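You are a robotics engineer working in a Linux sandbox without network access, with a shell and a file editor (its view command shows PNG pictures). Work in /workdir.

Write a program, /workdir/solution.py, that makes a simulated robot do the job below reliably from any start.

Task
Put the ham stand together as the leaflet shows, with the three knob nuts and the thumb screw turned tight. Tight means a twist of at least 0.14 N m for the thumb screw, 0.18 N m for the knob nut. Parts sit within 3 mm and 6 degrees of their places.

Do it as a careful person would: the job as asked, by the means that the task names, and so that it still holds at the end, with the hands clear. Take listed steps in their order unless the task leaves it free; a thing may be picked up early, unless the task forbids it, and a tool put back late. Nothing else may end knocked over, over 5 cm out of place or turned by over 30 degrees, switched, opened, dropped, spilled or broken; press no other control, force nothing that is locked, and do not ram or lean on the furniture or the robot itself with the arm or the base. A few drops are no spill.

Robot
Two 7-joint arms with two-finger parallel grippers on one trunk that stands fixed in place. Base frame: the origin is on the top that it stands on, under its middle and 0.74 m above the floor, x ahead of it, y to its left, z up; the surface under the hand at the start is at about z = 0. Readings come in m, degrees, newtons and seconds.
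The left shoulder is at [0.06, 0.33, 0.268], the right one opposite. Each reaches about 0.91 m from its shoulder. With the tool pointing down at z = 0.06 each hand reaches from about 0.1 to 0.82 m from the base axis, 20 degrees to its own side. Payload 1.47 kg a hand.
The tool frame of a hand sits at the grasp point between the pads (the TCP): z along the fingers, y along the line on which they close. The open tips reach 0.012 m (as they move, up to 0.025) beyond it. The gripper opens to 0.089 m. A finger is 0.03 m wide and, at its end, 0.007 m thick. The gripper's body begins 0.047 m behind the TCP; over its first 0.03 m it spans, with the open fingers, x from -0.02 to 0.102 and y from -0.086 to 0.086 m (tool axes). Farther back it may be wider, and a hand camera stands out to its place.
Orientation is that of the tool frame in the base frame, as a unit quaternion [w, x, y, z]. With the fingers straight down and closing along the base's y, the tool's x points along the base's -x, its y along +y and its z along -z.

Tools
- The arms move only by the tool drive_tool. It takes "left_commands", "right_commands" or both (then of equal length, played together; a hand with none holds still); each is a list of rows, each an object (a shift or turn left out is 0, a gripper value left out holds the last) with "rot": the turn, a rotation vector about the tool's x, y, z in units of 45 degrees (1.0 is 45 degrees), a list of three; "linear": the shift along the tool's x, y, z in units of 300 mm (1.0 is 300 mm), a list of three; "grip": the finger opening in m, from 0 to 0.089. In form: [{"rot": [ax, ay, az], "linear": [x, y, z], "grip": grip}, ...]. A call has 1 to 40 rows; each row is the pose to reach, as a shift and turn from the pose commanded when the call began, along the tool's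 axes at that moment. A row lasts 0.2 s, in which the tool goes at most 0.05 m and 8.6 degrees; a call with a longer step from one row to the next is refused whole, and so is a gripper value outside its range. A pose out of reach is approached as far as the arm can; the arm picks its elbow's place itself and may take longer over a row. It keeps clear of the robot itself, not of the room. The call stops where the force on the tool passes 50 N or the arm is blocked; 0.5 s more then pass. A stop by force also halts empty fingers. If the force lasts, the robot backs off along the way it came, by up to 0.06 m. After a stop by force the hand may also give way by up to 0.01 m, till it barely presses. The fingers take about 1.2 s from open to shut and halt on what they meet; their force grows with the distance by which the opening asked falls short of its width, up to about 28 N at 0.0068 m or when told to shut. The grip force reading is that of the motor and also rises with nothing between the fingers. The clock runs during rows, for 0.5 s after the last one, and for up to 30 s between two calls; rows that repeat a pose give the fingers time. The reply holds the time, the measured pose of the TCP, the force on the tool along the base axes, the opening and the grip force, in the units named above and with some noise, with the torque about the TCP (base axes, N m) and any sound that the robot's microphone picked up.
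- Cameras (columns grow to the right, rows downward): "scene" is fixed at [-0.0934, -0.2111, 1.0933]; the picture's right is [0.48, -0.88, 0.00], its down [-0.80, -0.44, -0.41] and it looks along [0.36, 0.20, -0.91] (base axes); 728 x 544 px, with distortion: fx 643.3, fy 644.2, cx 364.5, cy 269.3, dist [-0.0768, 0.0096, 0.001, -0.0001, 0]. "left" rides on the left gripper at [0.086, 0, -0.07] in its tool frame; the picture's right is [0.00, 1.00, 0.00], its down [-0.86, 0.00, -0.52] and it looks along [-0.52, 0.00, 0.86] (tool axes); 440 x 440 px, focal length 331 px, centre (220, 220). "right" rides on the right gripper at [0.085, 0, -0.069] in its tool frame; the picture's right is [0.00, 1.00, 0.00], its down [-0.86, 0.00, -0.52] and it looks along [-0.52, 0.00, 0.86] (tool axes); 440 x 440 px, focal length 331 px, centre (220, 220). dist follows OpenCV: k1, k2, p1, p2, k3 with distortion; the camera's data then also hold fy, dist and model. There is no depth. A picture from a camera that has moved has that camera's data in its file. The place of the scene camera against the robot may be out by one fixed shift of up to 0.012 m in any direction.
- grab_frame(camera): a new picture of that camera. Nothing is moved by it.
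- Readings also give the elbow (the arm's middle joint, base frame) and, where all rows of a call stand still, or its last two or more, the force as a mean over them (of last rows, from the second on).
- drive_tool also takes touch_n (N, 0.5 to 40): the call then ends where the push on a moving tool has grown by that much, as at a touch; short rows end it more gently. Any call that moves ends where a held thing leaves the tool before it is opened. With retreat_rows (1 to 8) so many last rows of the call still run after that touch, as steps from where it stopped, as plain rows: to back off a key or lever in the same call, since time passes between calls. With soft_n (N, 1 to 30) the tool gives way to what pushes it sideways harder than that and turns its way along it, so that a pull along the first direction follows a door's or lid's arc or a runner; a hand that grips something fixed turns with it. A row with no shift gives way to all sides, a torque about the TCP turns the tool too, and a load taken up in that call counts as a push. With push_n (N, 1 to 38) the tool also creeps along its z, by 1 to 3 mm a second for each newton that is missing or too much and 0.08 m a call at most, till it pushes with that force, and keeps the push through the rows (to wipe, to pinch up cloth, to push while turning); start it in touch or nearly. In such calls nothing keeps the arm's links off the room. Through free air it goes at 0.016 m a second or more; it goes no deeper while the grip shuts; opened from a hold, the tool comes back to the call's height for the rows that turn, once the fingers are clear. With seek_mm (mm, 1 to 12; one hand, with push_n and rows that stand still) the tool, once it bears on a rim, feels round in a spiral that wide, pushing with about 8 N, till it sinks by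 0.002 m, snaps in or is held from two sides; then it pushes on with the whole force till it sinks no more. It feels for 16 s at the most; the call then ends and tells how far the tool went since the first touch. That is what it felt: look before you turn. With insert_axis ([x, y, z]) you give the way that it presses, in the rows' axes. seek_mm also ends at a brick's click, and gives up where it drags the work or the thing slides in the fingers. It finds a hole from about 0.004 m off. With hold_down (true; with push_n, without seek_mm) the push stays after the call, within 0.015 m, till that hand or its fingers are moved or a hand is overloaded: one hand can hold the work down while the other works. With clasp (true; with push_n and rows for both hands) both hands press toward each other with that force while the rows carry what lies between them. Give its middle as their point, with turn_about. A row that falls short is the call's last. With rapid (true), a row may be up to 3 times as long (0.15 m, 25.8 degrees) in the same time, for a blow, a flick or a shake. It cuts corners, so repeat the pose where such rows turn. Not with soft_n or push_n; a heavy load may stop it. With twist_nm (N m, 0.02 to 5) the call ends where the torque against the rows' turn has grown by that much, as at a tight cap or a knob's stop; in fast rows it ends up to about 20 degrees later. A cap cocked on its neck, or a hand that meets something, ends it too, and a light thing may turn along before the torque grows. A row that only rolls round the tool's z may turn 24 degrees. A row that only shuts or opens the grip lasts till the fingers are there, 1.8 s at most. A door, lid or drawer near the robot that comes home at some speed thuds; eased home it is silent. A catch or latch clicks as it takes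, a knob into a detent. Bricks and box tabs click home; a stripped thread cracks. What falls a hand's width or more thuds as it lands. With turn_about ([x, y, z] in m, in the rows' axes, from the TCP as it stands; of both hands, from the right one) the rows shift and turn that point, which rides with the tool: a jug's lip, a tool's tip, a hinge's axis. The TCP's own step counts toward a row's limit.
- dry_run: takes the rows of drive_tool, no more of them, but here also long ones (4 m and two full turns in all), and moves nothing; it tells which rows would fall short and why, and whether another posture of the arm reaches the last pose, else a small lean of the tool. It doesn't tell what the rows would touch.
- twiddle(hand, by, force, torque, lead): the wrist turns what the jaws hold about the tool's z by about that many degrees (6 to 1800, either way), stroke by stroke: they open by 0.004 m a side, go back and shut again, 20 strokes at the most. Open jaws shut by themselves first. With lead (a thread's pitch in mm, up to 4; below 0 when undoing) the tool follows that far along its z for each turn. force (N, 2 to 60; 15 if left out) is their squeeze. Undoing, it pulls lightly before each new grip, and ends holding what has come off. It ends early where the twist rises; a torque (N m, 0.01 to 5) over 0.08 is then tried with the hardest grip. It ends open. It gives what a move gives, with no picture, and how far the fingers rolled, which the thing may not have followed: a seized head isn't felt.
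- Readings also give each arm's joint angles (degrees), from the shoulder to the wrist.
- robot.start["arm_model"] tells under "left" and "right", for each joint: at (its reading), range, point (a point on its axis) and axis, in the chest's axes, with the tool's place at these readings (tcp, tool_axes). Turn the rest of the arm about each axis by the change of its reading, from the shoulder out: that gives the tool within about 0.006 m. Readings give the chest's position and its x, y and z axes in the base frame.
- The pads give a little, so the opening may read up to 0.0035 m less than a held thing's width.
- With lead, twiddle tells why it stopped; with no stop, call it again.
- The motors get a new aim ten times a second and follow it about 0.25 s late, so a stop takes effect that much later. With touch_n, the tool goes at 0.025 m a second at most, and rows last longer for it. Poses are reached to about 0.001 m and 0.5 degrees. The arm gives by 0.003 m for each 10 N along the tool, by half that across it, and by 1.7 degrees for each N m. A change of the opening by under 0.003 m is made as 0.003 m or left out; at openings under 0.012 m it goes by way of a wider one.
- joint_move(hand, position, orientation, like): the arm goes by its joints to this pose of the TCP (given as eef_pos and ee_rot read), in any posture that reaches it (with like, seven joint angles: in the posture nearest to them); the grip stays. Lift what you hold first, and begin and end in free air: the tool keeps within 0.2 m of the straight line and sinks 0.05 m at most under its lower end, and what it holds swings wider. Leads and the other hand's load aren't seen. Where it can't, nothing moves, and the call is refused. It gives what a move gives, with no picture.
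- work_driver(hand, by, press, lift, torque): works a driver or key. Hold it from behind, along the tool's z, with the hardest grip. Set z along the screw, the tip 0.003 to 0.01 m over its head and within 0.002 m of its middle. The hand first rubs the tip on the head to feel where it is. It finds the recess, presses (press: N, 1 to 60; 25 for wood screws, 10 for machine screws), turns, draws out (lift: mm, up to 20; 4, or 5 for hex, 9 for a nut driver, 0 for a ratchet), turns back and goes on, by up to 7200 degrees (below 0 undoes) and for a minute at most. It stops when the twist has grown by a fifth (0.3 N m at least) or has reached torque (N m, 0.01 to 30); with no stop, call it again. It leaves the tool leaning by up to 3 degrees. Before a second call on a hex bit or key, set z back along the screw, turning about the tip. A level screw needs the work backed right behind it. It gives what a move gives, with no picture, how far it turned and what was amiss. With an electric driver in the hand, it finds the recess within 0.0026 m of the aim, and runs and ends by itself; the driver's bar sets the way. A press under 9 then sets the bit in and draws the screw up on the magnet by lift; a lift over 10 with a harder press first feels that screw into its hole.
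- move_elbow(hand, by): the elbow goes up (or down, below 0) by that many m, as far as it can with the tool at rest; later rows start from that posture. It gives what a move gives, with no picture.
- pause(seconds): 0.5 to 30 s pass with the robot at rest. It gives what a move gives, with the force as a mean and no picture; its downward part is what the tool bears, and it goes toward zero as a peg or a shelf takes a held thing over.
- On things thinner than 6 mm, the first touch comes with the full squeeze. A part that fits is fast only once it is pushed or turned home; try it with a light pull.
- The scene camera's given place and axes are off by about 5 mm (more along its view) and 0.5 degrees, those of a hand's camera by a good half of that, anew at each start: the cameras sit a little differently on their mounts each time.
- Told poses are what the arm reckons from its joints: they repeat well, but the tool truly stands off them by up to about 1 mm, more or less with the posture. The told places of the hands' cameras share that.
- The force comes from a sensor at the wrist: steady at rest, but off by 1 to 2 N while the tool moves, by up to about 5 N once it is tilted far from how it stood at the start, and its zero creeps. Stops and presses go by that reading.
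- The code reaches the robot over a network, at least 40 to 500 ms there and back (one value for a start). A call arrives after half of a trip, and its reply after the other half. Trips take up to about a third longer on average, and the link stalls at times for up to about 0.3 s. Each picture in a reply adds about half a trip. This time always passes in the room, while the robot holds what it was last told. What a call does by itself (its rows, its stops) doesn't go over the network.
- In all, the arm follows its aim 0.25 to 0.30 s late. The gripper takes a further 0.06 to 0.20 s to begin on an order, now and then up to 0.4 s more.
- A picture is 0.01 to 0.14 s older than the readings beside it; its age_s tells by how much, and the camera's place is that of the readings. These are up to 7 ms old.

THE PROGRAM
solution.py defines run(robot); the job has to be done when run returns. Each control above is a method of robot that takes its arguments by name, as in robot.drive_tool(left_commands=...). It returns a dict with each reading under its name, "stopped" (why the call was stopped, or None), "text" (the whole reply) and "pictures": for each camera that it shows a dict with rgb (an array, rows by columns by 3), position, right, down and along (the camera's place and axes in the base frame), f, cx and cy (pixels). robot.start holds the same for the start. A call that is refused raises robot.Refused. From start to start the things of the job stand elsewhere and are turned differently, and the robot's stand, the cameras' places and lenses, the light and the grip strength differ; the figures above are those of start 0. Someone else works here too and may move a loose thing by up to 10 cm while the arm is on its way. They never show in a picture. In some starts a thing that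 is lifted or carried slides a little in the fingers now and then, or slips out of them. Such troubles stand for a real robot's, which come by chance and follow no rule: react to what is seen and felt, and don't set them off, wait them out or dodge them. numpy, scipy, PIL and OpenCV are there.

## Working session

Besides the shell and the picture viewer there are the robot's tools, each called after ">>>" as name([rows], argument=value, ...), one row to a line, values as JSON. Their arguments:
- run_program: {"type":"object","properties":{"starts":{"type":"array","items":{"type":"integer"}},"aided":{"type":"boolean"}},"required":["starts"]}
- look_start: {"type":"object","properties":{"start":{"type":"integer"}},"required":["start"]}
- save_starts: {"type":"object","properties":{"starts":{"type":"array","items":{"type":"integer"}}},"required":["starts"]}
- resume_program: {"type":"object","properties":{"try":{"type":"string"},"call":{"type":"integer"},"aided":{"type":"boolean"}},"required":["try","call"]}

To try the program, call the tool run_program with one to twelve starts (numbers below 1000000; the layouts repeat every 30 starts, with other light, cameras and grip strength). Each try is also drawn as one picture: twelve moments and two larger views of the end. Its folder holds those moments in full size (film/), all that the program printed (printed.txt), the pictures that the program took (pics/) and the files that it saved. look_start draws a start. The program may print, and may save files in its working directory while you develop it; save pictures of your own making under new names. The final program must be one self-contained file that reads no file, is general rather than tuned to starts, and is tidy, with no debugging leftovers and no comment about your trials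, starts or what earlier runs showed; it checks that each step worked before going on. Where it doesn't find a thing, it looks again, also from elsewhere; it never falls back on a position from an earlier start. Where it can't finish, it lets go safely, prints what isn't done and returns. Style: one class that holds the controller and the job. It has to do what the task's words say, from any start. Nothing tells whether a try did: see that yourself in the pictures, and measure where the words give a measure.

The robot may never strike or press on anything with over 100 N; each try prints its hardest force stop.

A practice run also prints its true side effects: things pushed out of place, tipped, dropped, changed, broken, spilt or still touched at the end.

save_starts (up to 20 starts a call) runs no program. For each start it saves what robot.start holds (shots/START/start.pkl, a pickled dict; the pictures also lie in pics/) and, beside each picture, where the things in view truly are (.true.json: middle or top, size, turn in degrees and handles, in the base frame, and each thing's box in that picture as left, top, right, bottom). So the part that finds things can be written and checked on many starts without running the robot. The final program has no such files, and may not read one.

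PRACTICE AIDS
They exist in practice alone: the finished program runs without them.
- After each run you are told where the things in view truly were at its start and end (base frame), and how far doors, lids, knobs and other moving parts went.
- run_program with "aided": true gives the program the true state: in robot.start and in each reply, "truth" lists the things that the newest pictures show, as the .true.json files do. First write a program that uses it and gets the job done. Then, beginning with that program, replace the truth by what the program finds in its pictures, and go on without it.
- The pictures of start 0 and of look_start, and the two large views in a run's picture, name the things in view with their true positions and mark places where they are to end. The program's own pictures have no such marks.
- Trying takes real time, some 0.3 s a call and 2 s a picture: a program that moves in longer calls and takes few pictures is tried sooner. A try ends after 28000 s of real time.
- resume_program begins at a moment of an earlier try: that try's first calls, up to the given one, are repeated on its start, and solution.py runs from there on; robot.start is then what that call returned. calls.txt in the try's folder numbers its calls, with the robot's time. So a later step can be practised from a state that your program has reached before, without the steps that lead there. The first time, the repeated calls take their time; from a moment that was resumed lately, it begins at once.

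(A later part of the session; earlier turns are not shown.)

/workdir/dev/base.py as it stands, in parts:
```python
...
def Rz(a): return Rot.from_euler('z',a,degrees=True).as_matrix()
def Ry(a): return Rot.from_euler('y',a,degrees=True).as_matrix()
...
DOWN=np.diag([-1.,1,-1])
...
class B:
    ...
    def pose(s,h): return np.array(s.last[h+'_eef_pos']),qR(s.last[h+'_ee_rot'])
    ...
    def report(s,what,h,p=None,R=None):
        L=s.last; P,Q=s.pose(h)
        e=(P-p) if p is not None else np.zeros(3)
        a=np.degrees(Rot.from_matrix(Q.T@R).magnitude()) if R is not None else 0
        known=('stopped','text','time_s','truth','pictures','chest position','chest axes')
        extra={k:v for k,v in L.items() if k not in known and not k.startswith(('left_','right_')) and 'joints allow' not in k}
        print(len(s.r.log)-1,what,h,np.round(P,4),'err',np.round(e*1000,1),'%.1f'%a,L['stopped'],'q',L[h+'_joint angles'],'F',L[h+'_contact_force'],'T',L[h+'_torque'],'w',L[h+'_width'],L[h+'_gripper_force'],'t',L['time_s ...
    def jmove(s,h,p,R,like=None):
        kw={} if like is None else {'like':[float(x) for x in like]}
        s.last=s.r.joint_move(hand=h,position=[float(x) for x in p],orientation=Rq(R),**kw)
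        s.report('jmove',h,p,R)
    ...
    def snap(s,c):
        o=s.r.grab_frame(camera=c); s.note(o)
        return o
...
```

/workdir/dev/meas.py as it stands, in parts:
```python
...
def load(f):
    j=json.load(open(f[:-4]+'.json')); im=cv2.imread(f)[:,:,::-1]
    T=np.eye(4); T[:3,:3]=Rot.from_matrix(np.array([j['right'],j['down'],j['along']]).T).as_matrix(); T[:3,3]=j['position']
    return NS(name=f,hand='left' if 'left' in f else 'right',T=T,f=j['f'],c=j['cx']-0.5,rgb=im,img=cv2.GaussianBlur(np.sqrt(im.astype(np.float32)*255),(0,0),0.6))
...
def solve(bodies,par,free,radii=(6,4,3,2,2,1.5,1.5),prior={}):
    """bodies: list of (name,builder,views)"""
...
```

```bash
cd /workdir && python3 -c "
import pickle,numpy as np
s=pickle.load(open('shots/0/start.pkl','rb'))
import pprint
pprint.pprint(s['arm_model'],width=200)
for k in range(0,30,3):
    s=pickle.load(open(f'shots/{k}/start.pkl','rb'))
    print(k,s['left_joint angles'],s['right_joint angles'],s['chest position'],s['arm_model']['left']['joints'][0] if 'joints' in s['arm_model']['left'] else '')
"; grep -v '^  ' runs/004_start9/printed.txt | cut -c1-170 | head -60
```

```text
{'left': {'at': [54.05, -23.38, -17.58, 124.18, -6.97, 78.32, -140.77],
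          'axis': [[0.0, 0.0, -1.0], [0.8095, 0.5871, 0.0], [0.233, -0.3212, -0.9179], [0.609, 0.7841, -0.1198], [-0.7581, 0.6198, 0.2027], [0.6328, 0.7743, -0.0011], [0.001, 0.0006, 1.0]],
          'point': [[0.06, 0.33, 0.0], [0.06, 0.33, 0.0], [-0.0083, 0.4241, 0.269], [0.0315, 0.3962, 0.2888], [0.3093, 0.1814, 0.2947], [0.3093, 0.1814, 0.2947], [0.368, 0.1333, 0.1977]],
          'range': [[-175.0, 175.0], [-116.0, 118.0], [-175.0, 175.0], [-3.0, 181.0], [-175.0, 175.0], [-95.0, 178.0], [-175.0, 175.0]],
          'slides': [False, False, False, False, False, False, False],
          'tcp': [0.3679, 0.1332, 0.0479],
          'tool_axes': [[-1.0, 0.0005, 0.001], [0.0005, 1.0, -0.0006], [-0.001, -0.0006, -1.0]]},
 'right': {'at': [85.5, -25.69, -51.91, 120.89, -20.63, 76.42, -138.42],
           'axis': [[0.0, 0.0, 1.0], [-0.9969, 0.0785, 0.0], [-0.034, -0.4322, 0.9011], [-0.5593, 0.7555, 0.3412], [0.7283, 0.6444, -0.2331], [-0.6629, 0.7487, -0.0015], [0.0022, 0.0, -1.0]],
           'point': [[0.06, -0.33, 0.0], [0.06, -0.33, 0.0], [0.05, -0.4566, 0.2641], [0.0935, -0.4308, 0.2781], [0.3736, -0.2192, 0.2688], [0.3736, -0.2192, 0.2688], [0.4308, -0.1688, 0.172]],
           'range': [[-175.0, 175.0], [-116.0, 118.0], [-175.0, 175.0], [-3.0, 181.0], [-175.0, 175.0], [-95.0, 178.0], [-175.0, 175.0]],
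           'slides': [False, False, False, False, False, False, False],
           'tcp': [0.4311, -0.1689, 0.0222],
           'tool_axes': [[-1.0, 0.001, -0.0022], [0.001, 1.0, 0.0], [0.0022, 0.0, -1.0]]}}
0 [54.1, -23.4, -17.6, 124.2, -7.0, 78.3, -140.8] [85.5, -25.7, -51.9, 120.9, -20.6, 76.4, -138.4] [-0.0, -0.0, 0.2681] 
3 [26.7, -2.3, 4.9, 113.9, 0.2, 68.4, -148.5] [77.6, -36.3, -49.1, 132.2, -27.6, 75.1, -137.8] [-0.0001, -0.0001, 0.2681] 
6 [-51.3, -24.8, 13.1, 119.3, 5.5, 84.8, 140.0] [28.2, 8.7, 12.4, 91.4, -1.9, 80.1, -139.2] [-0.0001, 0.0001, 0.2678] 
9 [-26.3, -14.4, 5.8, 123.6, 1.5, 70.7, 159.0] [29.2, 7.0, 9.6, 101.7, -1.3, 71.4, -140.8] [0.0001, -0.0, 0.2678] 
12 [76.3, -51.9, -58.1, 129.7, -42.0, 85.6, -144.6] [40.7, -12.7, -2.2, 110.4, -0.5, 82.2, -141.4] [-0.0001, 0.0001, 0.268] 
15 [38.8, -33.8, -21.0, 130.1, -11.6, 82.3, -157.2] [27.5, 4.3, 8.9, 107.1, -0.7, 68.7, -143.2] [0.0, 0.0, 0.2681] 
18 [-86.8, -15.0, -1.9, 123.0, -0.4, 71.9, 91.6] [46.8, 7.3, 4.3, 89.5, -0.6, 83.3, -128.9] [-0.0, 0.0, 0.2679] 
21 [61.1, -23.5, -22.7, 121.1, -8.9, 80.8, -138.4] [60.8, -23.2, -22.2, 119.3, -8.8, 82.5, -138.6] [-0.0, 0.0001, 0.268] 
24 [53.1, -29.3, -18.1, 124.3, -8.8, 83.9, -141.9] [59.4, -25.6, -21.6, 120.2, -9.2, 83.9, -139.3] [0.0001, 0.0, 0.2681] 
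27 [-43.1, -32.0, 10.7, 126.4, 5.6, 85.2, 145.5] [15.3, 14.2, 23.1, 91.4, -5.6, 75.6, -140.9] [0.0001, 0.0, 0.2679] 
2 move left [0.4395 0.4664 0.2781] err [-0.1  0.1 -0.1] 0.0 None q [-26.3, -14.4, 5.8, 123.6, 1.5, 70.7, 159.0] F [0.0, 0.0, 0.1] T [0.01, 0.01, 0.01] w 0.0887 0.0 t 1.2 
4 move left [0.4367 0.4554 0.2495] err [ 0.3  0.5 -0.5] 0.2 None q [-23.5, -14.7, 4.6, 128.6, 1.3, 66.1, 140.5] F [0.1, 0.0, 0.0] T [0.0, 0.02, 0.0] w 0.0887 0.1 t 2.8 {}
6 move left [0.4359 0.4544 0.1789] err [-0.5 -0.5  0.6] 0.5 None q [-23.5, -10.4, 5.2, 136.5, 0.6, 54.2, 141.4] F [-0.1, -0.1, -0.1] T [0.01, -0.01, 0.0] w 0.0887 0.0 t 4
9 move left [0.4537 0.4752 0.1783] err [ 0.6  0.4 -0. ] 0.2 None q [-21.4, -5.9, 1.1, 132.0, 0.2, 54.0, 99.6] F [0.0, 0.1, -0.1] T [-0.01, -0.01, 0.0] w 0.0887 0.1 t 6.3 
12 move left [0.478  0.4794 0.1782] err [-0.6  0.1 -0.1] 0.2 None q [-19.5, -1.6, -0.1, 127.4, 0.0, 54.1, 60.3] F [0.1, -0.2, 0.0] T [0.02, 0.02, 0.0] w 0.0887 0.0 t 8.5 
15 move left [0.5049 0.461  0.1783] err [ 0.1  0.1 -0. ] 0.1 None q [-17.6, 1.9, 1.2, 123.3, 0.0, 54.6, 13.8] F [0.1, 0.1, -0.1] T [-0.02, 0.01, 0.0] w 0.0887 0.2 t 11.2 
17 move left [0.5043 0.4605 0.2513] err [-0.6 -0.5  1.3] 0.2 None q [-17.4, -2.3, 0.9, 115.8, 0.1, 66.2, 13.8] F [0.1, 0.0, -0.1] T [-0.01, 0.01, 0.0] w 0.0887 0.0 t 12.5
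19 move left [0.4661 0.4057 0.2486] err [ 0.6  0.4 -1.4] 0.4 None q [-19.5, -16.2, 22.0, 134.3, -29.4, 59.5, 96.7] F [0.0, 0.0, -0.1] T [0.01, 0.01, 0.0] w 0.0887 0.1 t 1
21 move left [0.4645 0.4047 0.1587] err [-1.  -0.6  0.2] 0.2 None q [-21.3, -7.8, 23.5, 141.2, -38.3, 48.2, 108.7] F [-0.2, -0.1, -0.1] T [0.02, -0.03, -0.01] w 0.0887 0.
24 move left [0.4967 0.4132 0.1585] err [ 0.7 -0.3 -0. ] 0.3 None q [-19.0, 16.3, 21.8, 110.0, -28.6, 79.6, 144.7] F [0.0, -0.2, 0.1] T [0.02, -0.01, -0.02] w 0.0887 0.1 
26 move left [0.4965 0.4138 0.2503] err [-0.2  0.6  0.3] 0.2 None q [-18.1, 10.7, 21.5, 101.9, -25.7, 91.2, 138.5] F [0.0, -0.1, 0.2] T [0.0, 0.0, -0.01] w 0.0887 0.0 t 2
28 move left [0.4095 0.5188 0.2499] err [-0.4  0.1 -0.1] 0.6 None q [-36.2, -14.8, -6.6, 132.1, 29.5, 67.0, 73.5] F [0.0, 0.0, -0.4] T [-0.02, -0.02, 0.0] w 0.0887 0.0 t 
30 move left [0.409  0.5173 0.1427] err [-0.9 -1.4 -0.3] 0.4 None q [-34.5, -5.1, -6.9, 140.2, 36.3, 52.4, 63.1] F [-0.1, 0.0, -0.2] T [-0.01, -0.03, 0.01] w 0.0887 0.1 t
dry left hand would fall short: row 13 (row 13: the arm would meet the robot's body; short by 0.007 m and 4.0 degrees; another posture of the arm reaches the last pose)
33 jmove left [0.3951 0.3795 0.1427] err [-0.2 -0.4 -0.3] 0.1 None q [40.5, -7.6, -22.0, 147.1, 128.0, -34.9, 99.6] F [-0.3, 0.1, -0.2] T [-0.02, -0.05, -0.02] w 0.0887 0
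35 move left [0.3949 0.3798 0.2498] err [-0.2  0.3 -0.2] 0.2 None q [42.3, -17.8, -24.4, 133.8, 139.8, -52.9, 79.0] F [-0.4, 0.5, -0.6] T [-0.04, -0.08, -0.04] w 0.0887 0
37 move left [0.3003 0.5729 0.2506] err [ 0.3 -0.1  0.6] 0.2 None q [67.6, -48.6, -74.1, 114.2, 133.4, -85.3, -84.2] F [0.1, 0.1, 0.0] T [-0.01, 0.0, 0.0] w 0.0887 0.2 t 
39 move left [0.2997 0.5731 0.2133] err [-0.3  0.1 -0.6] 0.3 None q [66.7, -46.3, -78.9, 118.3, 133.3, -78.3, -85.2] F [0.0, 0.1, -0.2] T [-0.02, 0.0, 0.0] w 0.0887 0.1 t
42 move left [0.2702 0.5605 0.2138] err [ 0.6  0.1 -0.1] 0.6 None q [53.0, -33.9, -76.1, 123.1, 144.6, -69.7, -51.4] F [-0.1, 0.2, -0.1] T [-0.03, -0.03, 0.0] w 0.0887 0.
45 move left [0.33   0.5605 0.2143] err [-0.4  0.1  0.4] 0.5 None q [74.8, -50.5, -79.2, 115.6, 130.1, -81.3, -123.9] F [0.0, 0.1, -0.1] T [-0.03, 0.01, 0.0] w 0.0887 0.1
48 move left [0.3435 0.5295 0.2137] err [ 0.5 -0.5 -0.2] 0.3 None q [80.3, -56.7, -75.0, 118.6, 125.9, -85.7, -157.6] F [0.0, 0.1, -0.3] T [-0.01, -0.01, 0.0] w 0.0887 0.
50 move left [0.3435 0.5295 0.2502] err [0.  0.  0.2] 0.4 None q [80.9, -55.5, -71.8, 114.0, 128.5, -90.2, -159.3] F [0.0, 0.1, -0.2] T [-0.03, -0.01, 0.0] w 0.0887 0.0 t
52 move left [0.3002 0.4925 0.2497] err [ 0.2 -0.2 -0.3] 0.3 None q [47.6, -20.0, -42.2, 137.7, 132.4, -71.0, -60.2] F [0.0, 0.2, -0.1] T [-0.02, 0.0, 0.0] w 0.0887 0.2 t
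54 move left [0.2995 0.4929 0.1854] err [-0.5  0.2 -0.1] 0.2 None q [47.4, -12.1, -44.5, 144.5, 131.3, -58.3, -54.3] F [0.0, 0.3, -0.2] T [-0.02, 0.0, 0.0] w 0.0887 0.0 t
56 move left [0.2994 0.4928 0.2502] err [-0.1 -0.1  0.2] 0.3 None q [48.1, -20.9, -42.3, 138.1, 132.0, -71.4, -59.9] F [0.0, 0.3, -0.3] T [-0.01, -0.01, -0.01] w 0.0887 0
dry left hand would fall short: row 10 (row 10: joint 5, 6 at its end (1 is at the shoulder); short by 0.007 m and 3.0 degrees; another posture of the arm reaches the las
58 jmove left [0.3001 0.6371 0.2499] err [ 0.1  0.  -0.1] 0.3 None q [-62.5, 8.0, 0.7, 104.2, 15.1, 98.0, 26.4] F [0.1, -0.1, -0.4] T [-0.03, 0.0, -0.01] w 0.0887 0.2 t 5
60 move left [0.3001 0.6364 0.1605] err [ 0.1 -0.7 -0.5] 0.3 None q [-61.5, 13.0, 0.0, 112.8, 15.6, 85.1, 22.8] F [-0.1, 0.2, -0.2] T [-0.04, -0.01, 0.01] w 0.0887 0.0 t 
63 move left [0.3692 0.6127 0.1617] err [0.4 0.7 0.7] 0.3 None q [-54.0, 22.4, 11.3, 99.1, 0.0, 92.4, 7.5] F [0.2, 0.1, -0.1] T [-0.02, 0.03, -0.01] w 0.0887 0.1 t 59.3 {
65 move right [ 0.3495 -0.4     0.3003] err [-0.5  0.   0.3] 0.0 None q [24.6, -41.8, -27.5, 136.1, -18.0, 82.7, -174.2] F [-0.3, 0.0, 0.0] T [0.01, -0.04, 0.0] w 0.0887 
66 move left [0.3682 0.6115 0.3001] err [-0.8 -1.   0.1] 0.3 None q [-52.8, 17.8, 10.4, 82.5, 1.3, 113.2, 8.1] F [0.2, -0.1, -0.1] T [0.0, 0.03, -0.02] w 0.0887 0.0 t 64.
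68 move left [0.2807 0.3006 0.3094] err [ 0.7  0.  -0.2] 0.1 None q [-44.5, -63.5, 28.3, 141.8, 25.1, 97.8, 62.6] F [0.0, 0.3, -0.2] T [-0.05, -0.01, 0.0] w 0.0887 0.0 t 
70 move left [0.2797 0.3003 0.3104] err [-0.3 -0.3  0.8] 0.1 None q [-44.4, -63.6, 28.1, 141.7, 25.0, 98.0, 62.7] F [0.0, 0.2, -0.2] T [-0.03, 0.0, 0.0] w 0.0887 0.0 t 68
73 move left [0.1876 0.2624 0.3092] err [-0.1  0.1 -0.4] 0.4 None q [-27.3, -79.1, 19.9, 147.4, 21.0, 109.8, 119.0] F [0.1, 0.4, -0.2] T [-0.06, 0.01, 0.0] w 0.0887 0.0 t
76 move left [0.3722 0.2624 0.3098] err [-0.1  0.1  0.2] 0.4 None q [-8.9, -33.0, 16.2, 132.2, 8.5, 79.8, 48.2] F [-0.1, 0.2, -0.2] T [-0.03, -0.01, 0.0] w 0.0887 0.1 t 7
79 move left [0.4105 0.1698 0.3098] err [-0.1 -0.2  0.2] 0.4 None q [2.2, -19.6, 19.1, 122.0, 6.2, 76.4, 19.0] F [-0.1, 0.2, -0.2] T [-0.03, -0.02, 0.0] w 0.0887 0.0 t 77
81 move left [0.4105 0.1701 0.3098] err [0.  0.3 0. ] 0.0 None q [2.1, -19.6, 19.1, 122.1, 6.2, 76.4, 19.0] F [-0.1, 0.2, -0.3] T [-0.04, -0.02, 0.0] w 0.0887 0.1 t 78.3 
83 move left [0.3227 0.2703 0.2989] err [-0.3  0.3 -1.1] 0.4 None q [1.5, -42.6, 7.9, 140.7, 5.6, 81.5, 6.3] F [0.1, -0.1, 0.0] T [-0.01, 0.01, -0.01] w 0.0887 0.0 t 80.0
85 move left [0.3227 0.2696 0.1641] err [-0.3 -0.4  0.2] 0.1 None q [2.5, -37.9, 10.5, 160.3, 7.5, 57.3, 6.7] F [-0.1, 0.3, -0.1] T [-0.05, -0.03, 0.0] w 0.0887 0.0 t 81.
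88 move left [0.2806 0.3142 0.164 ] err [0.6 1.2 0.1] 0.3 None q [-18.5, -55.1, 22.4, 166.9, 19.7, 67.1, 77.0] F [0.0, 0.2, -0.2] T [-0.04, -0.01, 0.0] w 0.0887 0.1 t 85.
90 move left [0.2812 0.3134 0.2999] err [ 0.6 -0.8 -0.1] 0.1 None q [-22.4, -55.8, 16.3, 145.2, 13.3, 89.2, 76.9] F [0.0, 0.2, -0.3] T [-0.04, 0.0, -0.01] w 0.0887 0.1 t 
92 move left [0.3082 0.1192 0.2996] err [ 0.7 -0.8 -0.4] 0.5 None q [7.7, -33.8, 25.2, 132.4, 13.7, 79.3, 26.6] F [-0.1, 0.2, -0.2] T [-0.02, -0.01, 0.01] w 0.0887 0.1 t 
94 move left [0.3072 0.12   0.1388] err [-0.3  0.   0.6] 0.4 None q [8.8, -24.8, 31.8, 153.4, 17.3, 49.0, 26.5] F [-0.3, 0.1, -0.2] T [-0.02, -0.04, 0.0] w 0.0887 0.1 t 9
97 move left [0.28   0.1477 0.1377] err [ 0.   0.2 -0.5] 0.3 None q [-4.9, -41.0, 45.5, 158.6, 33.3, 57.5, 103.3] F [-0.2, 0.1, -0.3] T [-0.01, -0.02, 0.0] w 0.0887 0.1 t
100 move left [0.2568 0.1331 0.1384] err [ 0.7 -0.7  0.2] 0.2 None q [-11.8, -53.4, 55.5, 158.0, 45.5, 67.8, 157.9] F [-0.1, 0.2, -0.2] T [-0.04, -0.02, 0.0] w 0.0887 0.1
102 move left [0.2564 0.1342 0.3004] err [-0.4  1.1  0.4] 0.2 None q [-13.8, -55.7, 37.1, 137.0, 29.8, 92.3, 160.5] F [0.0, 0.1, -0.3] T [-0.03, 0.0, -0.01] w 0.0887 0.0 
104 move left [0.351  0.1196 0.3   ] err [ 0.2 -0.4  0. ] 0.3 None q [8.2, 1.6, 17.5, 104.0, 14.3, 105.0, 25.7] F [0.0, -0.2, 0.1] T [0.02, -0.01, -0.02] w 0.0887 0.0 t 1
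106 move left [0.3514 0.1209 0.1035] err [ 0.6  0.9 -0.6] 0.1 None q [9.9, 13.9, 17.5, 122.9, 11.4, 74.5, 22.0] F [0.1, 0.1, 0.1] T [-0.02, 0.01, 0.01] w 0.0887 0.0 t 108
108 move left [0.3512 0.1205 0.3003] err [-0.2 -0.4  0.3] 0.2 None q [8.6, 1.5, 17.1, 103.9, 14.0, 105.1, 25.9] F [0.0, 0.2, 0.0] T [-0.03, 0.0, 0.01] w 0.0887 0.1 t 110.
110 move left [0.4469 0.0555 0.2992] err [-0.5 -0.2 -0.8] 0.2 None q [-67.9, -44.8, 75.6, 102.9, 42.9, 91.0, 152.7] F [0.0, 0.3, -0.1] T [-0.03, -0.01, 0.0] w 0.0887 0.1 
112 move left [0.4476 0.0568 0.0689] err [0.2 1.1 0.7] 0.2 None q [-74.0, -55.4, 99.8, 121.6, 63.0, 65.6, 143.4] F [-0.1, 0.2, -0.2] T [-0.04, -0.01, -0.01] w 0.0887 0.2 
115 move left [0.4403 0.0512 0.0682] err [ 0.3 -0.3 -0. ] 0.1 None q [-74.5, -46.6, 104.6, 123.2, 55.7, 58.2, 88.3] F [0.0, 0.2, -0.2] T [-0.03, 0.01, 0.0] w 0.0887 0.0 t
117 move left [0.4398 0.0514 0.2001] err [-0.5  0.2  0.1] 0.4 None q [-63.9, -40.3, 85.5, 116.7, 42.5, 72.5, 95.0] F [-0.1, 0.2, -0.3] T [-0.03, -0.02, 0.0] w 0.0887 0.1 
119 move left [0.4397 0.0217 0.1996] err [-0.3 -1.  -0.4] 0.2 None q [-77.1, -56.9, 97.9, 90.6, 26.8, 92.5, 108.1] F [-0.1, 0.5, 0.0] T [-0.06, -0.02, -0.01] w 0.0887 0.0
121 move left [0.4398 0.0235 0.0655] err [-0.2  0.8 -0. ] 0.3 None q [-78.5, -66.1, 107.3, 97.9, 36.0, 79.4, 109.1] F [-0.1, 0.2, -0.1] T [-0.02, -0.01, -0.01] w 0.0887 0
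123 move left [0.4394 0.0242 0.2004] err [-0.4  0.7  0.4] 0.0 None q [-76.7, -57.8, 96.8, 91.0, 27.7, 92.8, 106.8] F [-0.1, 0.2, -0.4] T [0.0, -0.04, -0.02] w 0.0887 0.2 
125 move left [0.4403 0.0979 0.1995] err [ 0.3 -0.2 -0.5] 0.2 None q [-53.3, -24.7, 67.4, 133.7, 58.9, 64.3, 72.4] F [-0.2, -0.2, -0.3] T [0.0, -0.03, 0.01] w 0.0887 0.0 
127 move left [0.4398 0.0973 0.0756] err [-0.2 -0.8  0.6] 0.2 None q [-88.2, -21.4, 109.6, 137.7, 72.2, 48.9, 57.6] F [-0.5, 0.0, -0.2] T [-0.02, -0.05, 0.03] w 0.0887 0.
129 move left [0.4394 0.1988 0.325 ] err [-0.4  1.5 -0.6] 0.2 None q [-53.3, -28.7, 44.2, 122.4, 47.5, 88.8, 70.7] F [-0.2, 0.0, -0.4] T [-0.03, -0.04, 0.01] w 0.0887 0.1
130 move left [0.3505 0.3503 0.3497] err [ 0.5  0.3 -0.3] 0.0 None q [-57.9, -33.1, 22.4, 125.7, 34.5, 103.9, 52.1] F [0.0, -0.1, -0.4] T [-0.01, 0.0, 0.0] w 0.0887 0.1 t
```

```bash
cd /workdir && cat > dev/kin.py <<'EOF'
class Arm:
    """Forward and inverse kinematics of one arm, from the robot's own arm model."""
    def __init__(s, model, chest):
        s.at=np.radians(model['at']); s.axis=np.array(model['axis']); s.axis/=np.linalg.norm(s.axis,axis=1)[:,None]
        s.point=np.array(model['point'])+chest; s.tcp=np.array(model['tcp'])+chest
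        s.R=Rot.from_matrix(np.array(model['tool_axes']).T).as_matrix(); s.range=np.radians(model['range'])
        s.K=np.array([np.cross(np.eye(3),a) for a in s.axis]); s.K2=s.K@s.K
    def fk(s,q):
        d=q-s.at; Rs=np.eye(3)+np.sin(d)[:,None,None]*s.K+(1-np.cos(d))[:,None,None]*s.K2
        R=np.eye(3); t=np.zeros(3); A=np.empty((7,3)); P=np.empty((7,3))
        for i in range(7):
            A[i]=R@s.axis[i]; P[i]=R@s.point[i]+t
            R=R@Rs[i]; t=P[i]-R@s.point[i]
        return R@s.tcp+t,R@s.R,A,P
    def ik(s,p,R,q,it=60):
        q=q.copy()
        for _ in range(it):
            p0,R0,A,P=s.fk(q)
            e=np.r_[p-p0,0.3*Rot.from_matrix(R@R0.T).as_rotvec()]
            if np.linalg.norm(e)<1e-4: return q
            J=np.vstack([np.cross(A,p0-P).T,0.3*A.T])
            dq=J.T@np.linalg.solve(J@J.T+1e-4*np.eye(6),e)
            q=np.clip(q+dq*min(1,0.4/np.abs(dq).max()),s.range[:,0],s.range[:,1])
EOF
cat > dev/e6.py <<'EOF'
def survey_pose(arm,th,r=0.42,z=0.55,tilt=8):
    c=arm.point[0]; cam=np.array([c[0]+r*math.cos(math.radians(th)),c[1]+r*math.sin(math.radians(th)),z])
    R=Rz(th+180)@Ry(31.2-tilt)@DOWN
    return cam-R@np.array([0.086,0,-0.07]),R
def main(b):
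    print('wall begin',time.time())
    st=b.r.start; arms={h:Arm(st['arm_model'][h],np.array(st['chest position'])) for h in('left','right')}
    TH={'left':[60,20,-20,-60],'right':[60,20,-20,-60]}
    for h in('left','right'):
        th=TH[h][0]; p,R=survey_pose(arms[h],th)
        q=arms[h].ik(p,R,np.radians([th*arms[h].axis[0,2],-20,0,100,0,110,0]))
        b.jmove(h,p,R,np.degrees(q))
    for k in range(4):
        if k:
            rows={}
            for h in('left','right'):
                p0,R0=b.pose(h); rows[h+'_commands']=[]
                for j in range(1,8):
                    p,R=survey_pose(arms[h],TH[h][k-1]+(TH[h][k]-TH[h][k-1])*min(j,6)/6)
                    rows[h+'_commands'].append({'rot':(Rot.from_matrix(R0.T@R).as_rotvec(degrees=True)/45).tolist(),'linear':(R0.T@(p-p0)/0.3).tolist()})
            b.last=b.r.drive_tool(**rows); b.report('both','left'); b.report('both','right')
        b.snap('left'); b.snap('right')
    b.snap('scene')
    print([ (n,o.get('wall')) for n,_,o in b.r.log])
    print('wall end',time.time())
EOF
cat dev/base.py dev/kin.py dev/e6.py > solution.py
python3 - <<'EOF'
exec(open('/workdir/solution.py').read())
st=pickle.load(open('/workdir/shots/9/start.pkl','rb'))
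log=pickle.load(open('/workdir/runs/004_start9/log.pkl','rb'))
arms={h:Arm(st['arm_model'][h],np.array(st['chest position'])) for h in('left','right')}
E=[]
for n,kw,o in log:
    if 'left_eef_pos' in o:
        for h in arms:
            p,R,_,_=arms[h].fk(np.radians(o[h+'_joint angles'])); E.append(np.linalg.norm(p-o[h+'_eef_pos']))
print(np.percentile(E,[50,90,100]))
for h in arms:
    for th in (60,-60):
        p,R=survey_pose(arms[h],th); q=arms[h].ik(p,R,np.radians([th*arms[h].axis[0,2],-20,0,100,0,110,0])); print(h,p,np.degrees(q).round(1))
EOF
```

```text
[0.00038525 0.00062649 0.00103544]
left [0.24436515 0.6491566  0.45178152] [-60.  -36.2  -0.  120.1  -0.   72.9  -0. ]
left [0.24436515 0.0108434  0.45178152] [ 60.  -36.2  -0.  120.1  -0.   72.9  -0. ]
right [ 0.24436515 -0.0108434   0.45178152] [ 60.  -36.2   0.  120.1   0.   72.9   0. ]
right [ 0.24436515 -0.6491566   0.45178152] [-60.  -36.2   0.  120.1   0.   72.9   0. ]
```

>>> run_program(starts=[4,7,23,28], aided=true)

```text
start 4: the program ran to its end; ended at 17 s after 14 calls; force stops 0; side effects: none; picture: runs/009_start4/film.png
truly, at the start (base frame, m): ham stand board middle [0.295, 0.1, 0.029], turned -90.0 degrees; column middle [0.442, 0.358, 0.043], turned 105.0 degrees; square arm middle [0.255, 0.475, 0.067], turned -90.0 degrees; hoop middle [0.34, 0.475, 0.063], turned -90.0 degrees; cradle block middle [0.314, -0.167, 0.01], turned 35.0 degrees; drip dish middle [0.454, -0.194, 0.012], turned 7.0 degrees; knob nut middle [0.438, 0.171, 0.01], turned 88.0 degrees; knob nut middle [0.413, 0.077, 0.01], turned -92.0 degrees; thumb screw middle [0.424, -0.349, 0.019], turned 58.0 degrees; leaflet middle [0.657, 0.09, 0.133], turned -93.0 degrees
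truly, at the end (base frame, m): ham stand board middle [0.295, 0.1, 0.029], turned -90.0 degrees; column middle [0.442, 0.358, 0.043], turned 105.0 degrees; square arm middle [0.255, 0.475, 0.067], turned -90.0 degrees; hoop middle [0.34, 0.475, 0.063], turned -90.0 degrees; cradle block middle [0.314, -0.167, 0.01], turned 35.0 degrees; swivel cradle middle [0.21, -0.375, 0.022], turned 106.0 degrees; drip dish middle [0.454, -0.194, 0.012], turned 7.0 degrees; knob nut middle [0.148, 0.087, 0.01], turned 70.0 degrees; knob nut middle [0.438, 0.171, 0.01], turned 88.0 degrees; knob nut middle [0.413, 0.077, 0.01], turned -92.0 degrees; thumb screw middle [0.424, -0.349, 0.019], turned 58.0 degrees
wall begin 1798454156.33813
1 jmove left [0.2437 0.6493 0.452 ] err [-0.6  0.1  0.2] 0.3 None q [-60.6, -36.4, 0.3, 120.3, 0.4, 72.7, -0.2] F [-0.2, -0.3, 0.3] T [0.04, -0.03, -0.01] w 0.0889 0.1 t 3.6 {'wall': 11.6}
2 jmove right [ 0.2439 -0.0108  0.4523] err [-0.4  0.   0.5] 0.2 None q [57.9, -36.3, 1.4, 120.1, 1.2, 72.9, -1.1] F [0.5, 0.6, 0.1] T [-0.08, 0.07, 0.01] w 0.0889 0.1 t 7.1 {'wall': 10.0}
   3 grab_frame 1.9
   4 grab_frame 1.0
5 both left [0.4061 0.4567 0.4519] err [0. 0. 0.] 0.0 None q [-40.9, -37.3, 12.6, 119.6, 11.6, 74.5, -10.5] F [0.5, 0.2, 0.4] T [-0.03, 0.1, 0.0] w 0.0889 0.1 t 10.3 {'wall': 7.2}
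5 both right [ 0.4063 -0.2045  0.4516] err [0. 0. 0.] 0.0 None q [38.4, -37.1, -11.3, 119.7, -10.3, 74.1, 9.1] F [0.2, 0.8, 0.7] T [-0.11, 0.07, -0.05] w 0.0889 0.0 t 10.3 {'wall': 7.2}
   6 grab_frame 1.0
   7 grab_frame 1.2
8 both left [0.4068 0.204  0.4524] err [0. 0. 0.] 0.0 None q [-21.4, -42.0, 23.7, 119.3, 24.0, 77.6, -20.7] F [0.4, 0.0, 0.3] T [0.01, 0.08, -0.01] w 0.0889 0.0 t 12.8 {'wall': 6.8}
8 both right [ 0.405  -0.4559  0.452 ] err [0. 0. 0.] 0.0 None q [18.1, -41.2, -21.9, 119.5, -22.1, 77.2, 19.2] F [0.1, 0.9, 0.7] T [-0.07, 0.05, -0.04] w 0.0889 0.0 t 12.8 {'wall': 6.8}
   9 grab_frame 1.7
   10 grab_frame 1.6
11 both left [0.2461 0.0097 0.4527] err [0. 0. 0.] 0.0 None q [-0.1, -47.4, 31.2, 117.1, 35.4, 85.1, -30.2] F [-0.1, 0.2, -0.1] T [-0.03, 0.0, 0.01] w 0.0889 0.1 t 16.0 {'wall': 7.9}
11 both right [ 0.2447 -0.649   0.451 ] err [0. 0. 0.] 0.0 None q [-1.8, -47.5, -30.5, 117.9, -34.4, 84.2, 29.8] F [-0.3, 0.0, 0.3] T [0.03, -0.03, 0.02] w 0.0889 0.0 t 16.0 {'wall': 7.9}
   12 grab_frame 1.2
   13 grab_frame 1.0
   14 grab_frame 1.9
[('start', None), ('joint_move', 11.6), ('joint_move', 10.0), ('grab_frame', 1.9), ('grab_frame', 1.0), ('drive_tool', 7.2), ('grab_frame', 1.0), ('grab_frame', 1.2), ('drive_tool', 6.8), ('grab_frame', 1.7), ('grab_frame', 1.6), ('drive_tool', 7.9), ('grab_frame', 1.2), ('grab_frame', 1.0), ('grab_frame', 1.9)]
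wall end 1798454212.549598

start 7: the program ran to its end; ended at 24 s after 14 calls; force stops 0; side effects: none; picture: runs/009_start7/film.png
truly, at the start (base frame, m): ham stand board middle [0.284, 0.162, 0.029], turned -90.0 degrees; column middle [0.099, 0.48, 0.043], turned 25.0 degrees; square arm middle [0.255, 0.525, 0.067], turned -90.0 degrees; hoop middle [0.34, 0.525, 0.063], turned -90.0 degrees; cradle block middle [0.465, 0.037, 0.01], turned -106.0 degrees; drip dish middle [0.118, -0.047, 0.012], turned -26.0 degrees; knob nut middle [0.469, 0.261, 0.01], turned -179.0 degrees; knob nut middle [0.439, 0.324, 0.01], turned -90.0 degrees; thumb screw middle [0.194, -0.197, 0.019], turned -91.0 degrees; leaflet middle [0.654, 0.1, 0.133], turned -89.0 degrees
truly, at the end (base frame, m): ham stand board middle [0.284, 0.162, 0.029], turned -90.0 degrees; column middle [0.099, 0.48, 0.043], turned 25.0 degrees; square arm middle [0.255, 0.525, 0.067], turned -90.0 degrees; hoop middle [0.34, 0.525, 0.063], turned -90.0 degrees; cradle block middle [0.465, 0.037, 0.01], turned -106.0 degrees; swivel cradle middle [0.419, -0.309, 0.031], turned 103.0 degrees; drip dish middle [0.118, -0.047, 0.012], turned -26.0 degrees; knob nut middle [0.151, 0.256, 0.01], turned -11.0 degrees; knob nut middle [0.469, 0.261, 0.01], turned -179.0 degrees; knob nut middle [0.439, 0.324, 0.01], turned -90.0 degrees; thumb screw middle [0.194, -0.197, 0.019], turned -91.0 degrees
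wall begin 1798454156.6778147
1 jmove left [0.2443 0.6497 0.4516] err [ 0.   0.4 -0.2] 0.2 None q [-60.7, -36.2, 0.4, 120.2, 0.4, 72.8, -0.6] F [-0.3, 0.0, -0.1] T [0.0, -0.03, -0.01] w 0.0889 0.1 t 3.2 {'wall': 9.2}
2 jmove right [ 0.2441 -0.0112  0.4517] err [-0.2 -0.5 -0.1] 0.2 None q [58.2, -36.4, 1.1, 120.3, 1.0, 72.8, -1.1] F [0.2, 0.1, 0.0] T [-0.02, 0.02, 0.01] w 0.0889 0.1 t 7.2 {'wall': 10.8}
   3 grab_frame 3.2
   4 grab_frame 2.9
5 both left [0.4062 0.4561 0.4514] err [0. 0. 0.] 0.0 None q [-41.0, -37.7, 12.7, 120.0, 11.8, 74.0, -10.1] F [-0.3, 0.0, 0.0] T [0.01, -0.03, -0.02] w 0.0889 0.1 t 12.1 {'wall': 10.0}
5 both right [ 0.4055 -0.204   0.4518] err [0. 0. 0.] 0.0 None q [38.5, -37.2, -11.2, 119.8, -10.4, 74.2, 9.2] F [0.2, 0.5, -0.2] T [-0.07, 0.02, -0.02] w 0.0889 0.1 t 12.1 {'wall': 10.0}
   6 grab_frame 1.9
   7 grab_frame 3.0
8 both left [0.4057 0.2037 0.452 ] err [0. 0. 0.] 0.0 None q [-21.8, -41.9, 23.9, 119.0, 24.0, 78.3, -20.7] F [-0.3, 0.2, 0.1] T [-0.02, -0.03, -0.04] w 0.0889 0.1 t 16.0 {'wall': 7.9}
8 both right [ 0.4058 -0.456   0.4522] err [0. 0. 0.] 0.0 None q [19.0, -41.2, -22.5, 119.2, -22.4, 77.5, 19.7] F [0.1, 0.4, 0.0] T [-0.06, 0.0, -0.03] w 0.0889 0.1 t 16.0 {'wall': 7.9}
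   9 grab_frame 2.1
   10 grab_frame 2.9
11 both left [0.2447 0.0114 0.4516] err [0. 0. 0.] 0.0 None q [-0.7, -48.4, 31.2, 117.6, 35.9, 85.4, -31.4] F [0.0, 0.2, 0.2] T [0.0, 0.01, -0.04] w 0.0889 0.0 t 21.1 {'wall': 9.4}
11 both right [ 0.2447 -0.6493  0.4509] err [0. 0. 0.] 0.0 None q [-1.7, -48.0, -30.6, 118.3, -34.6, 83.7, 29.6] F [-0.1, 0.3, 0.2] T [-0.03, -0.02, -0.01] w 0.0889 0.0 t 21.1 {'wall': 9.4}
   12 grab_frame 3.2
   13 grab_frame 2.6
   14 grab_frame 3.7
[('start', None), ('joint_move', 9.2), ('joint_move', 10.8), ('grab_frame', 3.2), ('grab_frame', 2.9), ('drive_tool', 10.0), ('grab_frame', 1.9), ('grab_frame', 3.0), ('drive_tool', 7.9), ('grab_frame', 2.1), ('grab_frame', 2.9), ('drive_tool', 9.4), ('grab_frame', 3.2), ('grab_frame', 2.6), ('grab_frame', 3.7)]
wall end 1798454229.469731

start 23: the program ran to its end; ended at 15 s after 14 calls; force stops 0; side effects: none; picture: runs/009_start23/film.png
truly, at the start (base frame, m): ham stand board middle [0.254, -0.092, 0.029], turned -97.0 degrees; column middle [0.07, 0.204, 0.043], turned -101.0 degrees; square arm middle [0.205, 0.275, 0.067], turned -90.0 degrees; hoop middle [0.29, 0.275, 0.063], turned -90.0 degrees; cradle block middle [0.211, -0.368, 0.01], turned -150.0 degrees; drip dish middle [0.401, -0.396, 0.012], turned 88.0 degrees; knob nut middle [0.453, 0.099, 0.01], turned 21.0 degrees; knob nut middle [0.397, 0.156, 0.01], turned 59.0 degrees; knob nut middle [0.097, -0.06, 0.01], turned -40.0 degrees; thumb screw middle [0.451, -0.231, 0.019], turned 43.0 degrees; leaflet middle [0.609, -0.128, 0.133], turned -89.0 degrees
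truly, at the end (base frame, m): ham stand board middle [0.254, -0.092, 0.029], turned -97.0 degrees; column middle [0.07, 0.204, 0.043], turned -101.0 degrees; square arm middle [0.205, 0.275, 0.067], turned -90.0 degrees; hoop middle [0.29, 0.275, 0.063], turned -90.0 degrees; cradle block middle [0.211, -0.368, 0.01], turned -150.0 degrees; swivel cradle middle [0.301, -0.555, 0.031], turned 113.0 degrees; drip dish middle [0.401, -0.396, 0.012], turned 88.0 degrees; knob nut middle [0.453, 0.099, 0.01], turned 21.0 degrees; knob nut middle [0.397, 0.156, 0.01], turned 59.0 degrees; knob nut middle [0.097, -0.06, 0.01], turned -40.0 degrees; thumb screw middle [0.451, -0.231, 0.019], turned 43.0 degrees
wall begin 1798454155.5897105
1 jmove left [0.244  0.6491 0.4513] err [-0.3  0.  -0.5] 0.1 None q [-60.9, -36.4, 0.5, 120.4, 0.7, 72.7, -0.6] F [0.1, 0.4, 0.1] T [-0.07, 0.03, -0.01] w 0.0888 0.1 t 3.5 {'wall': 10.3}
2 jmove right [ 0.2445 -0.0107  0.4513] err [ 0.2  0.2 -0.5] 0.1 None q [58.2, -36.3, 1.0, 120.3, 1.0, 72.8, -1.0] F [-0.7, -0.6, 0.9] T [0.04, -0.07, -0.02] w 0.0888 0.0 t 7.3 {'wall': 9.7}
   3 grab_frame 1.8
   4 grab_frame 1.0
5 both left [0.4072 0.4559 0.4523] err [0. 0. 0.] 0.0 None q [-41.2, -37.4, 12.8, 119.7, 12.0, 74.1, -10.3] F [0.1, 0.2, 0.1] T [-0.03, 0.01, -0.02] w 0.0888 0.0 t 9.7 {'wall': 6.3}
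5 both right [ 0.4062 -0.2048  0.4513] err [0. 0. 0.] 0.0 None q [38.6, -37.6, -11.5, 120.2, -10.4, 73.7, 9.1] F [-0.7, -0.2, 0.4] T [0.02, -0.07, -0.01] w 0.0888 0.1 t 9.7 {'wall': 6.3}
   6 grab_frame 1.0
   7 grab_frame 0.7
8 both left [0.4072 0.2044 0.451 ] err [0. 0. 0.] 0.0 None q [-21.6, -41.7, 23.9, 119.0, 23.7, 78.0, -20.5] F [0.1, 0.3, -0.1] T [-0.03, 0.0, -0.03] w 0.0888 0.1 t 12.1 {'wall': 6.1}
8 both right [ 0.4056 -0.4558  0.4529] err [0. 0. 0.] 0.0 None q [19.0, -41.0, -22.4, 118.9, -22.4, 77.9, 19.3] F [-0.1, 0.2, 0.2] T [-0.03, 0.0, -0.01] w 0.0888 0.0 t 12.1 {'wall': 6.1}
   9 grab_frame 0.9
   10 grab_frame 0.8
11 both left [0.2434 0.0109 0.4525] err [0. 0. 0.] 0.0 None q [-0.4, -48.6, 31.2, 117.7, 35.8, 85.2, -30.9] F [0.2, 0.2, 0.3] T [-0.01, 0.02, -0.03] w 0.0888 0.2 t 14.5 {'wall': 5.7}
11 both right [ 0.2439 -0.6497  0.4506] err [0. 0. 0.] 0.0 None q [-1.8, -47.7, -30.8, 118.0, -34.3, 84.0, 29.7] F [0.3, 0.5, -0.4] T [-0.09, 0.03, -0.03] w 0.0888 0.0 t 14.5 {'wall': 5.7}
   12 grab_frame 1.5
   13 grab_frame 0.8
   14 grab_frame 2.0
[('start', None), ('joint_move', 10.3), ('joint_move', 9.7), ('grab_frame', 1.8), ('grab_frame', 1.0), ('drive_tool', 6.3), ('grab_frame', 1.0), ('grab_frame', 0.7), ('drive_tool', 6.1), ('grab_frame', 0.9), ('grab_frame', 0.8), ('drive_tool', 5.7), ('grab_frame', 1.5), ('grab_frame', 0.8), ('grab_frame', 2.0)]
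wall end 1798454204.2394383

start 28: the program ran to its end; ended at 19 s after 14 calls; force stops 0; side effects: none; picture: runs/009_start28/film.png
truly, at the start (base frame, m): ham stand board middle [0.416, 0.049, 0.029], turned 89.0 degrees; column middle [0.613, -0.209, 0.043], turned -146.0 degrees; square arm middle [0.445, -0.325, 0.067], turned 90.0 degrees; hoop middle [0.36, -0.325, 0.063], turned 90.0 degrees; cradle block middle [0.617, 0.281, 0.01], turned 47.0 degrees; swivel cradle middle [0.486, 0.54, 0.031], turned 64.0 degrees; drip dish middle [0.42, 0.322, 0.012], turned -128.0 degrees; knob nut middle [0.414, -0.208, 0.01], turned -126.0 degrees; knob nut middle [0.176, 0.301, 0.01], turned 40.0 degrees; knob nut middle [0.557, -0.05, 0.01], turned 81.0 degrees; thumb screw middle [0.225, 0.387, 0.019], turned 34.0 degrees; leaflet middle [0.184, -0.023, 0.133], turned 91.0 degrees
truly, at the end (base frame, m): ham stand board middle [0.416, 0.049, 0.029], turned 89.0 degrees; column middle [0.613, -0.209, 0.043], turned -146.0 degrees; square arm middle [0.445, -0.325, 0.067], turned 90.0 degrees; hoop middle [0.36, -0.325, 0.063], turned 90.0 degrees; cradle block middle [0.617, 0.281, 0.01], turned 47.0 degrees; swivel cradle middle [0.486, 0.54, 0.031], turned 64.0 degrees; drip dish middle [0.42, 0.322, 0.012], turned -128.0 degrees; knob nut middle [0.414, -0.208, 0.01], turned -126.0 degrees; knob nut middle [0.176, 0.301, 0.01], turned 40.0 degrees; knob nut middle [0.557, -0.05, 0.01], turned 81.0 degrees; thumb screw middle [0.225, 0.387, 0.019], turned 34.0 degrees; leaflet middle [0.184, -0.023, 0.133], turned 91.0 degrees
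wall begin 1798454155.119872
1 jmove left [0.2446 0.6492 0.4517] err [ 0.2  0.3 -0.1] 0.2 None q [-60.7, -36.2, 0.4, 120.1, 0.6, 72.9, -0.4] F [-0.1, -0.1, -0.4] T [0.02, -0.02, 0.0] w 0.0887 0.0 t 4.0 {'wall': 11.8}
2 jmove right [ 0.2442 -0.011   0.4519] err [-0.2  0.1  0.1] 0.2 None q [58.0, -36.4, 1.3, 120.3, 1.0, 72.7, -1.0] F [-0.2, 0.1, 0.0] T [-0.02, -0.03, -0.01] w 0.0887 0.2 t 7.7 {'wall': 9.6}
   3 grab_frame 3.1
   4 grab_frame 1.8
5 both left [0.4062 0.4553 0.4514] err [0. 0. 0.] 0.0 None q [-41.2, -37.7, 12.8, 120.0, 12.0, 74.0, -10.1] F [0.1, 0.0, -0.4] T [0.01, -0.01, 0.01] w 0.0887 0.1 t 10.8 {'wall': 7.1}
5 both right [ 0.4063 -0.2054  0.4517] err [0. 0. 0.] 0.0 None q [38.7, -37.4, -11.4, 119.9, -10.6, 74.0, 9.0] F [-0.3, 0.4, -0.2] T [-0.05, -0.06, -0.03] w 0.0887 0.0 t 10.8 {'wall': 7.1}
   6 grab_frame 1.6
   7 grab_frame 1.9
8 both left [0.4068 0.204  0.4513] err [0. 0. 0.] 0.0 None q [-21.7, -41.6, 23.9, 118.9, 23.8, 78.2, -20.6] F [0.1, 0.2, -0.3] T [-0.03, 0.0, -0.01] w 0.0887 0.0 t 14.0 {'wall': 6.3}
8 both right [ 0.4065 -0.4555  0.4516] err [0. 0. 0.] 0.0 None q [19.4, -41.0, -22.6, 119.0, -22.5, 77.7, 19.6] F [0.1, 0.4, -0.3] T [-0.06, 0.01, -0.02] w 0.0887 0.2 t 14.0 {'wall': 6.3}
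   9 grab_frame 2.2
   10 grab_frame 2.0
11 both left [0.2442 0.0112 0.4512] err [0. 0. 0.] 0.0 None q [0.1, -48.4, 31.0, 117.9, 35.5, 84.9, -30.9] F [0.3, 0.3, -0.1] T [-0.05, 0.03, -0.03] w 0.0887 0.1 t 17.8 {'wall': 8.4}
11 both right [ 0.2454 -0.6491  0.4514] err [0. 0. 0.] 0.0 None q [-1.7, -47.4, -30.6, 117.9, -34.2, 84.0, 29.8] F [0.0, 0.6, -0.1] T [-0.08, 0.0, -0.02] w 0.0887 0.1 t 17.8 {'wall': 8.4}
   12 grab_frame 1.4
   13 grab_frame 1.6
   14 grab_frame 2.2
[('start', None), ('joint_move', 11.8), ('joint_move', 9.6), ('grab_frame', 3.1), ('grab_frame', 1.8), ('drive_tool', 7.1), ('grab_frame', 1.6), ('grab_frame', 1.9), ('drive_tool', 6.3), ('grab_frame', 2.2), ('grab_frame', 2.0), ('drive_tool', 8.4), ('grab_frame', 1.4), ('grab_frame', 1.6), ('grab_frame', 2.2)]
wall end 1798454216.2253492
```

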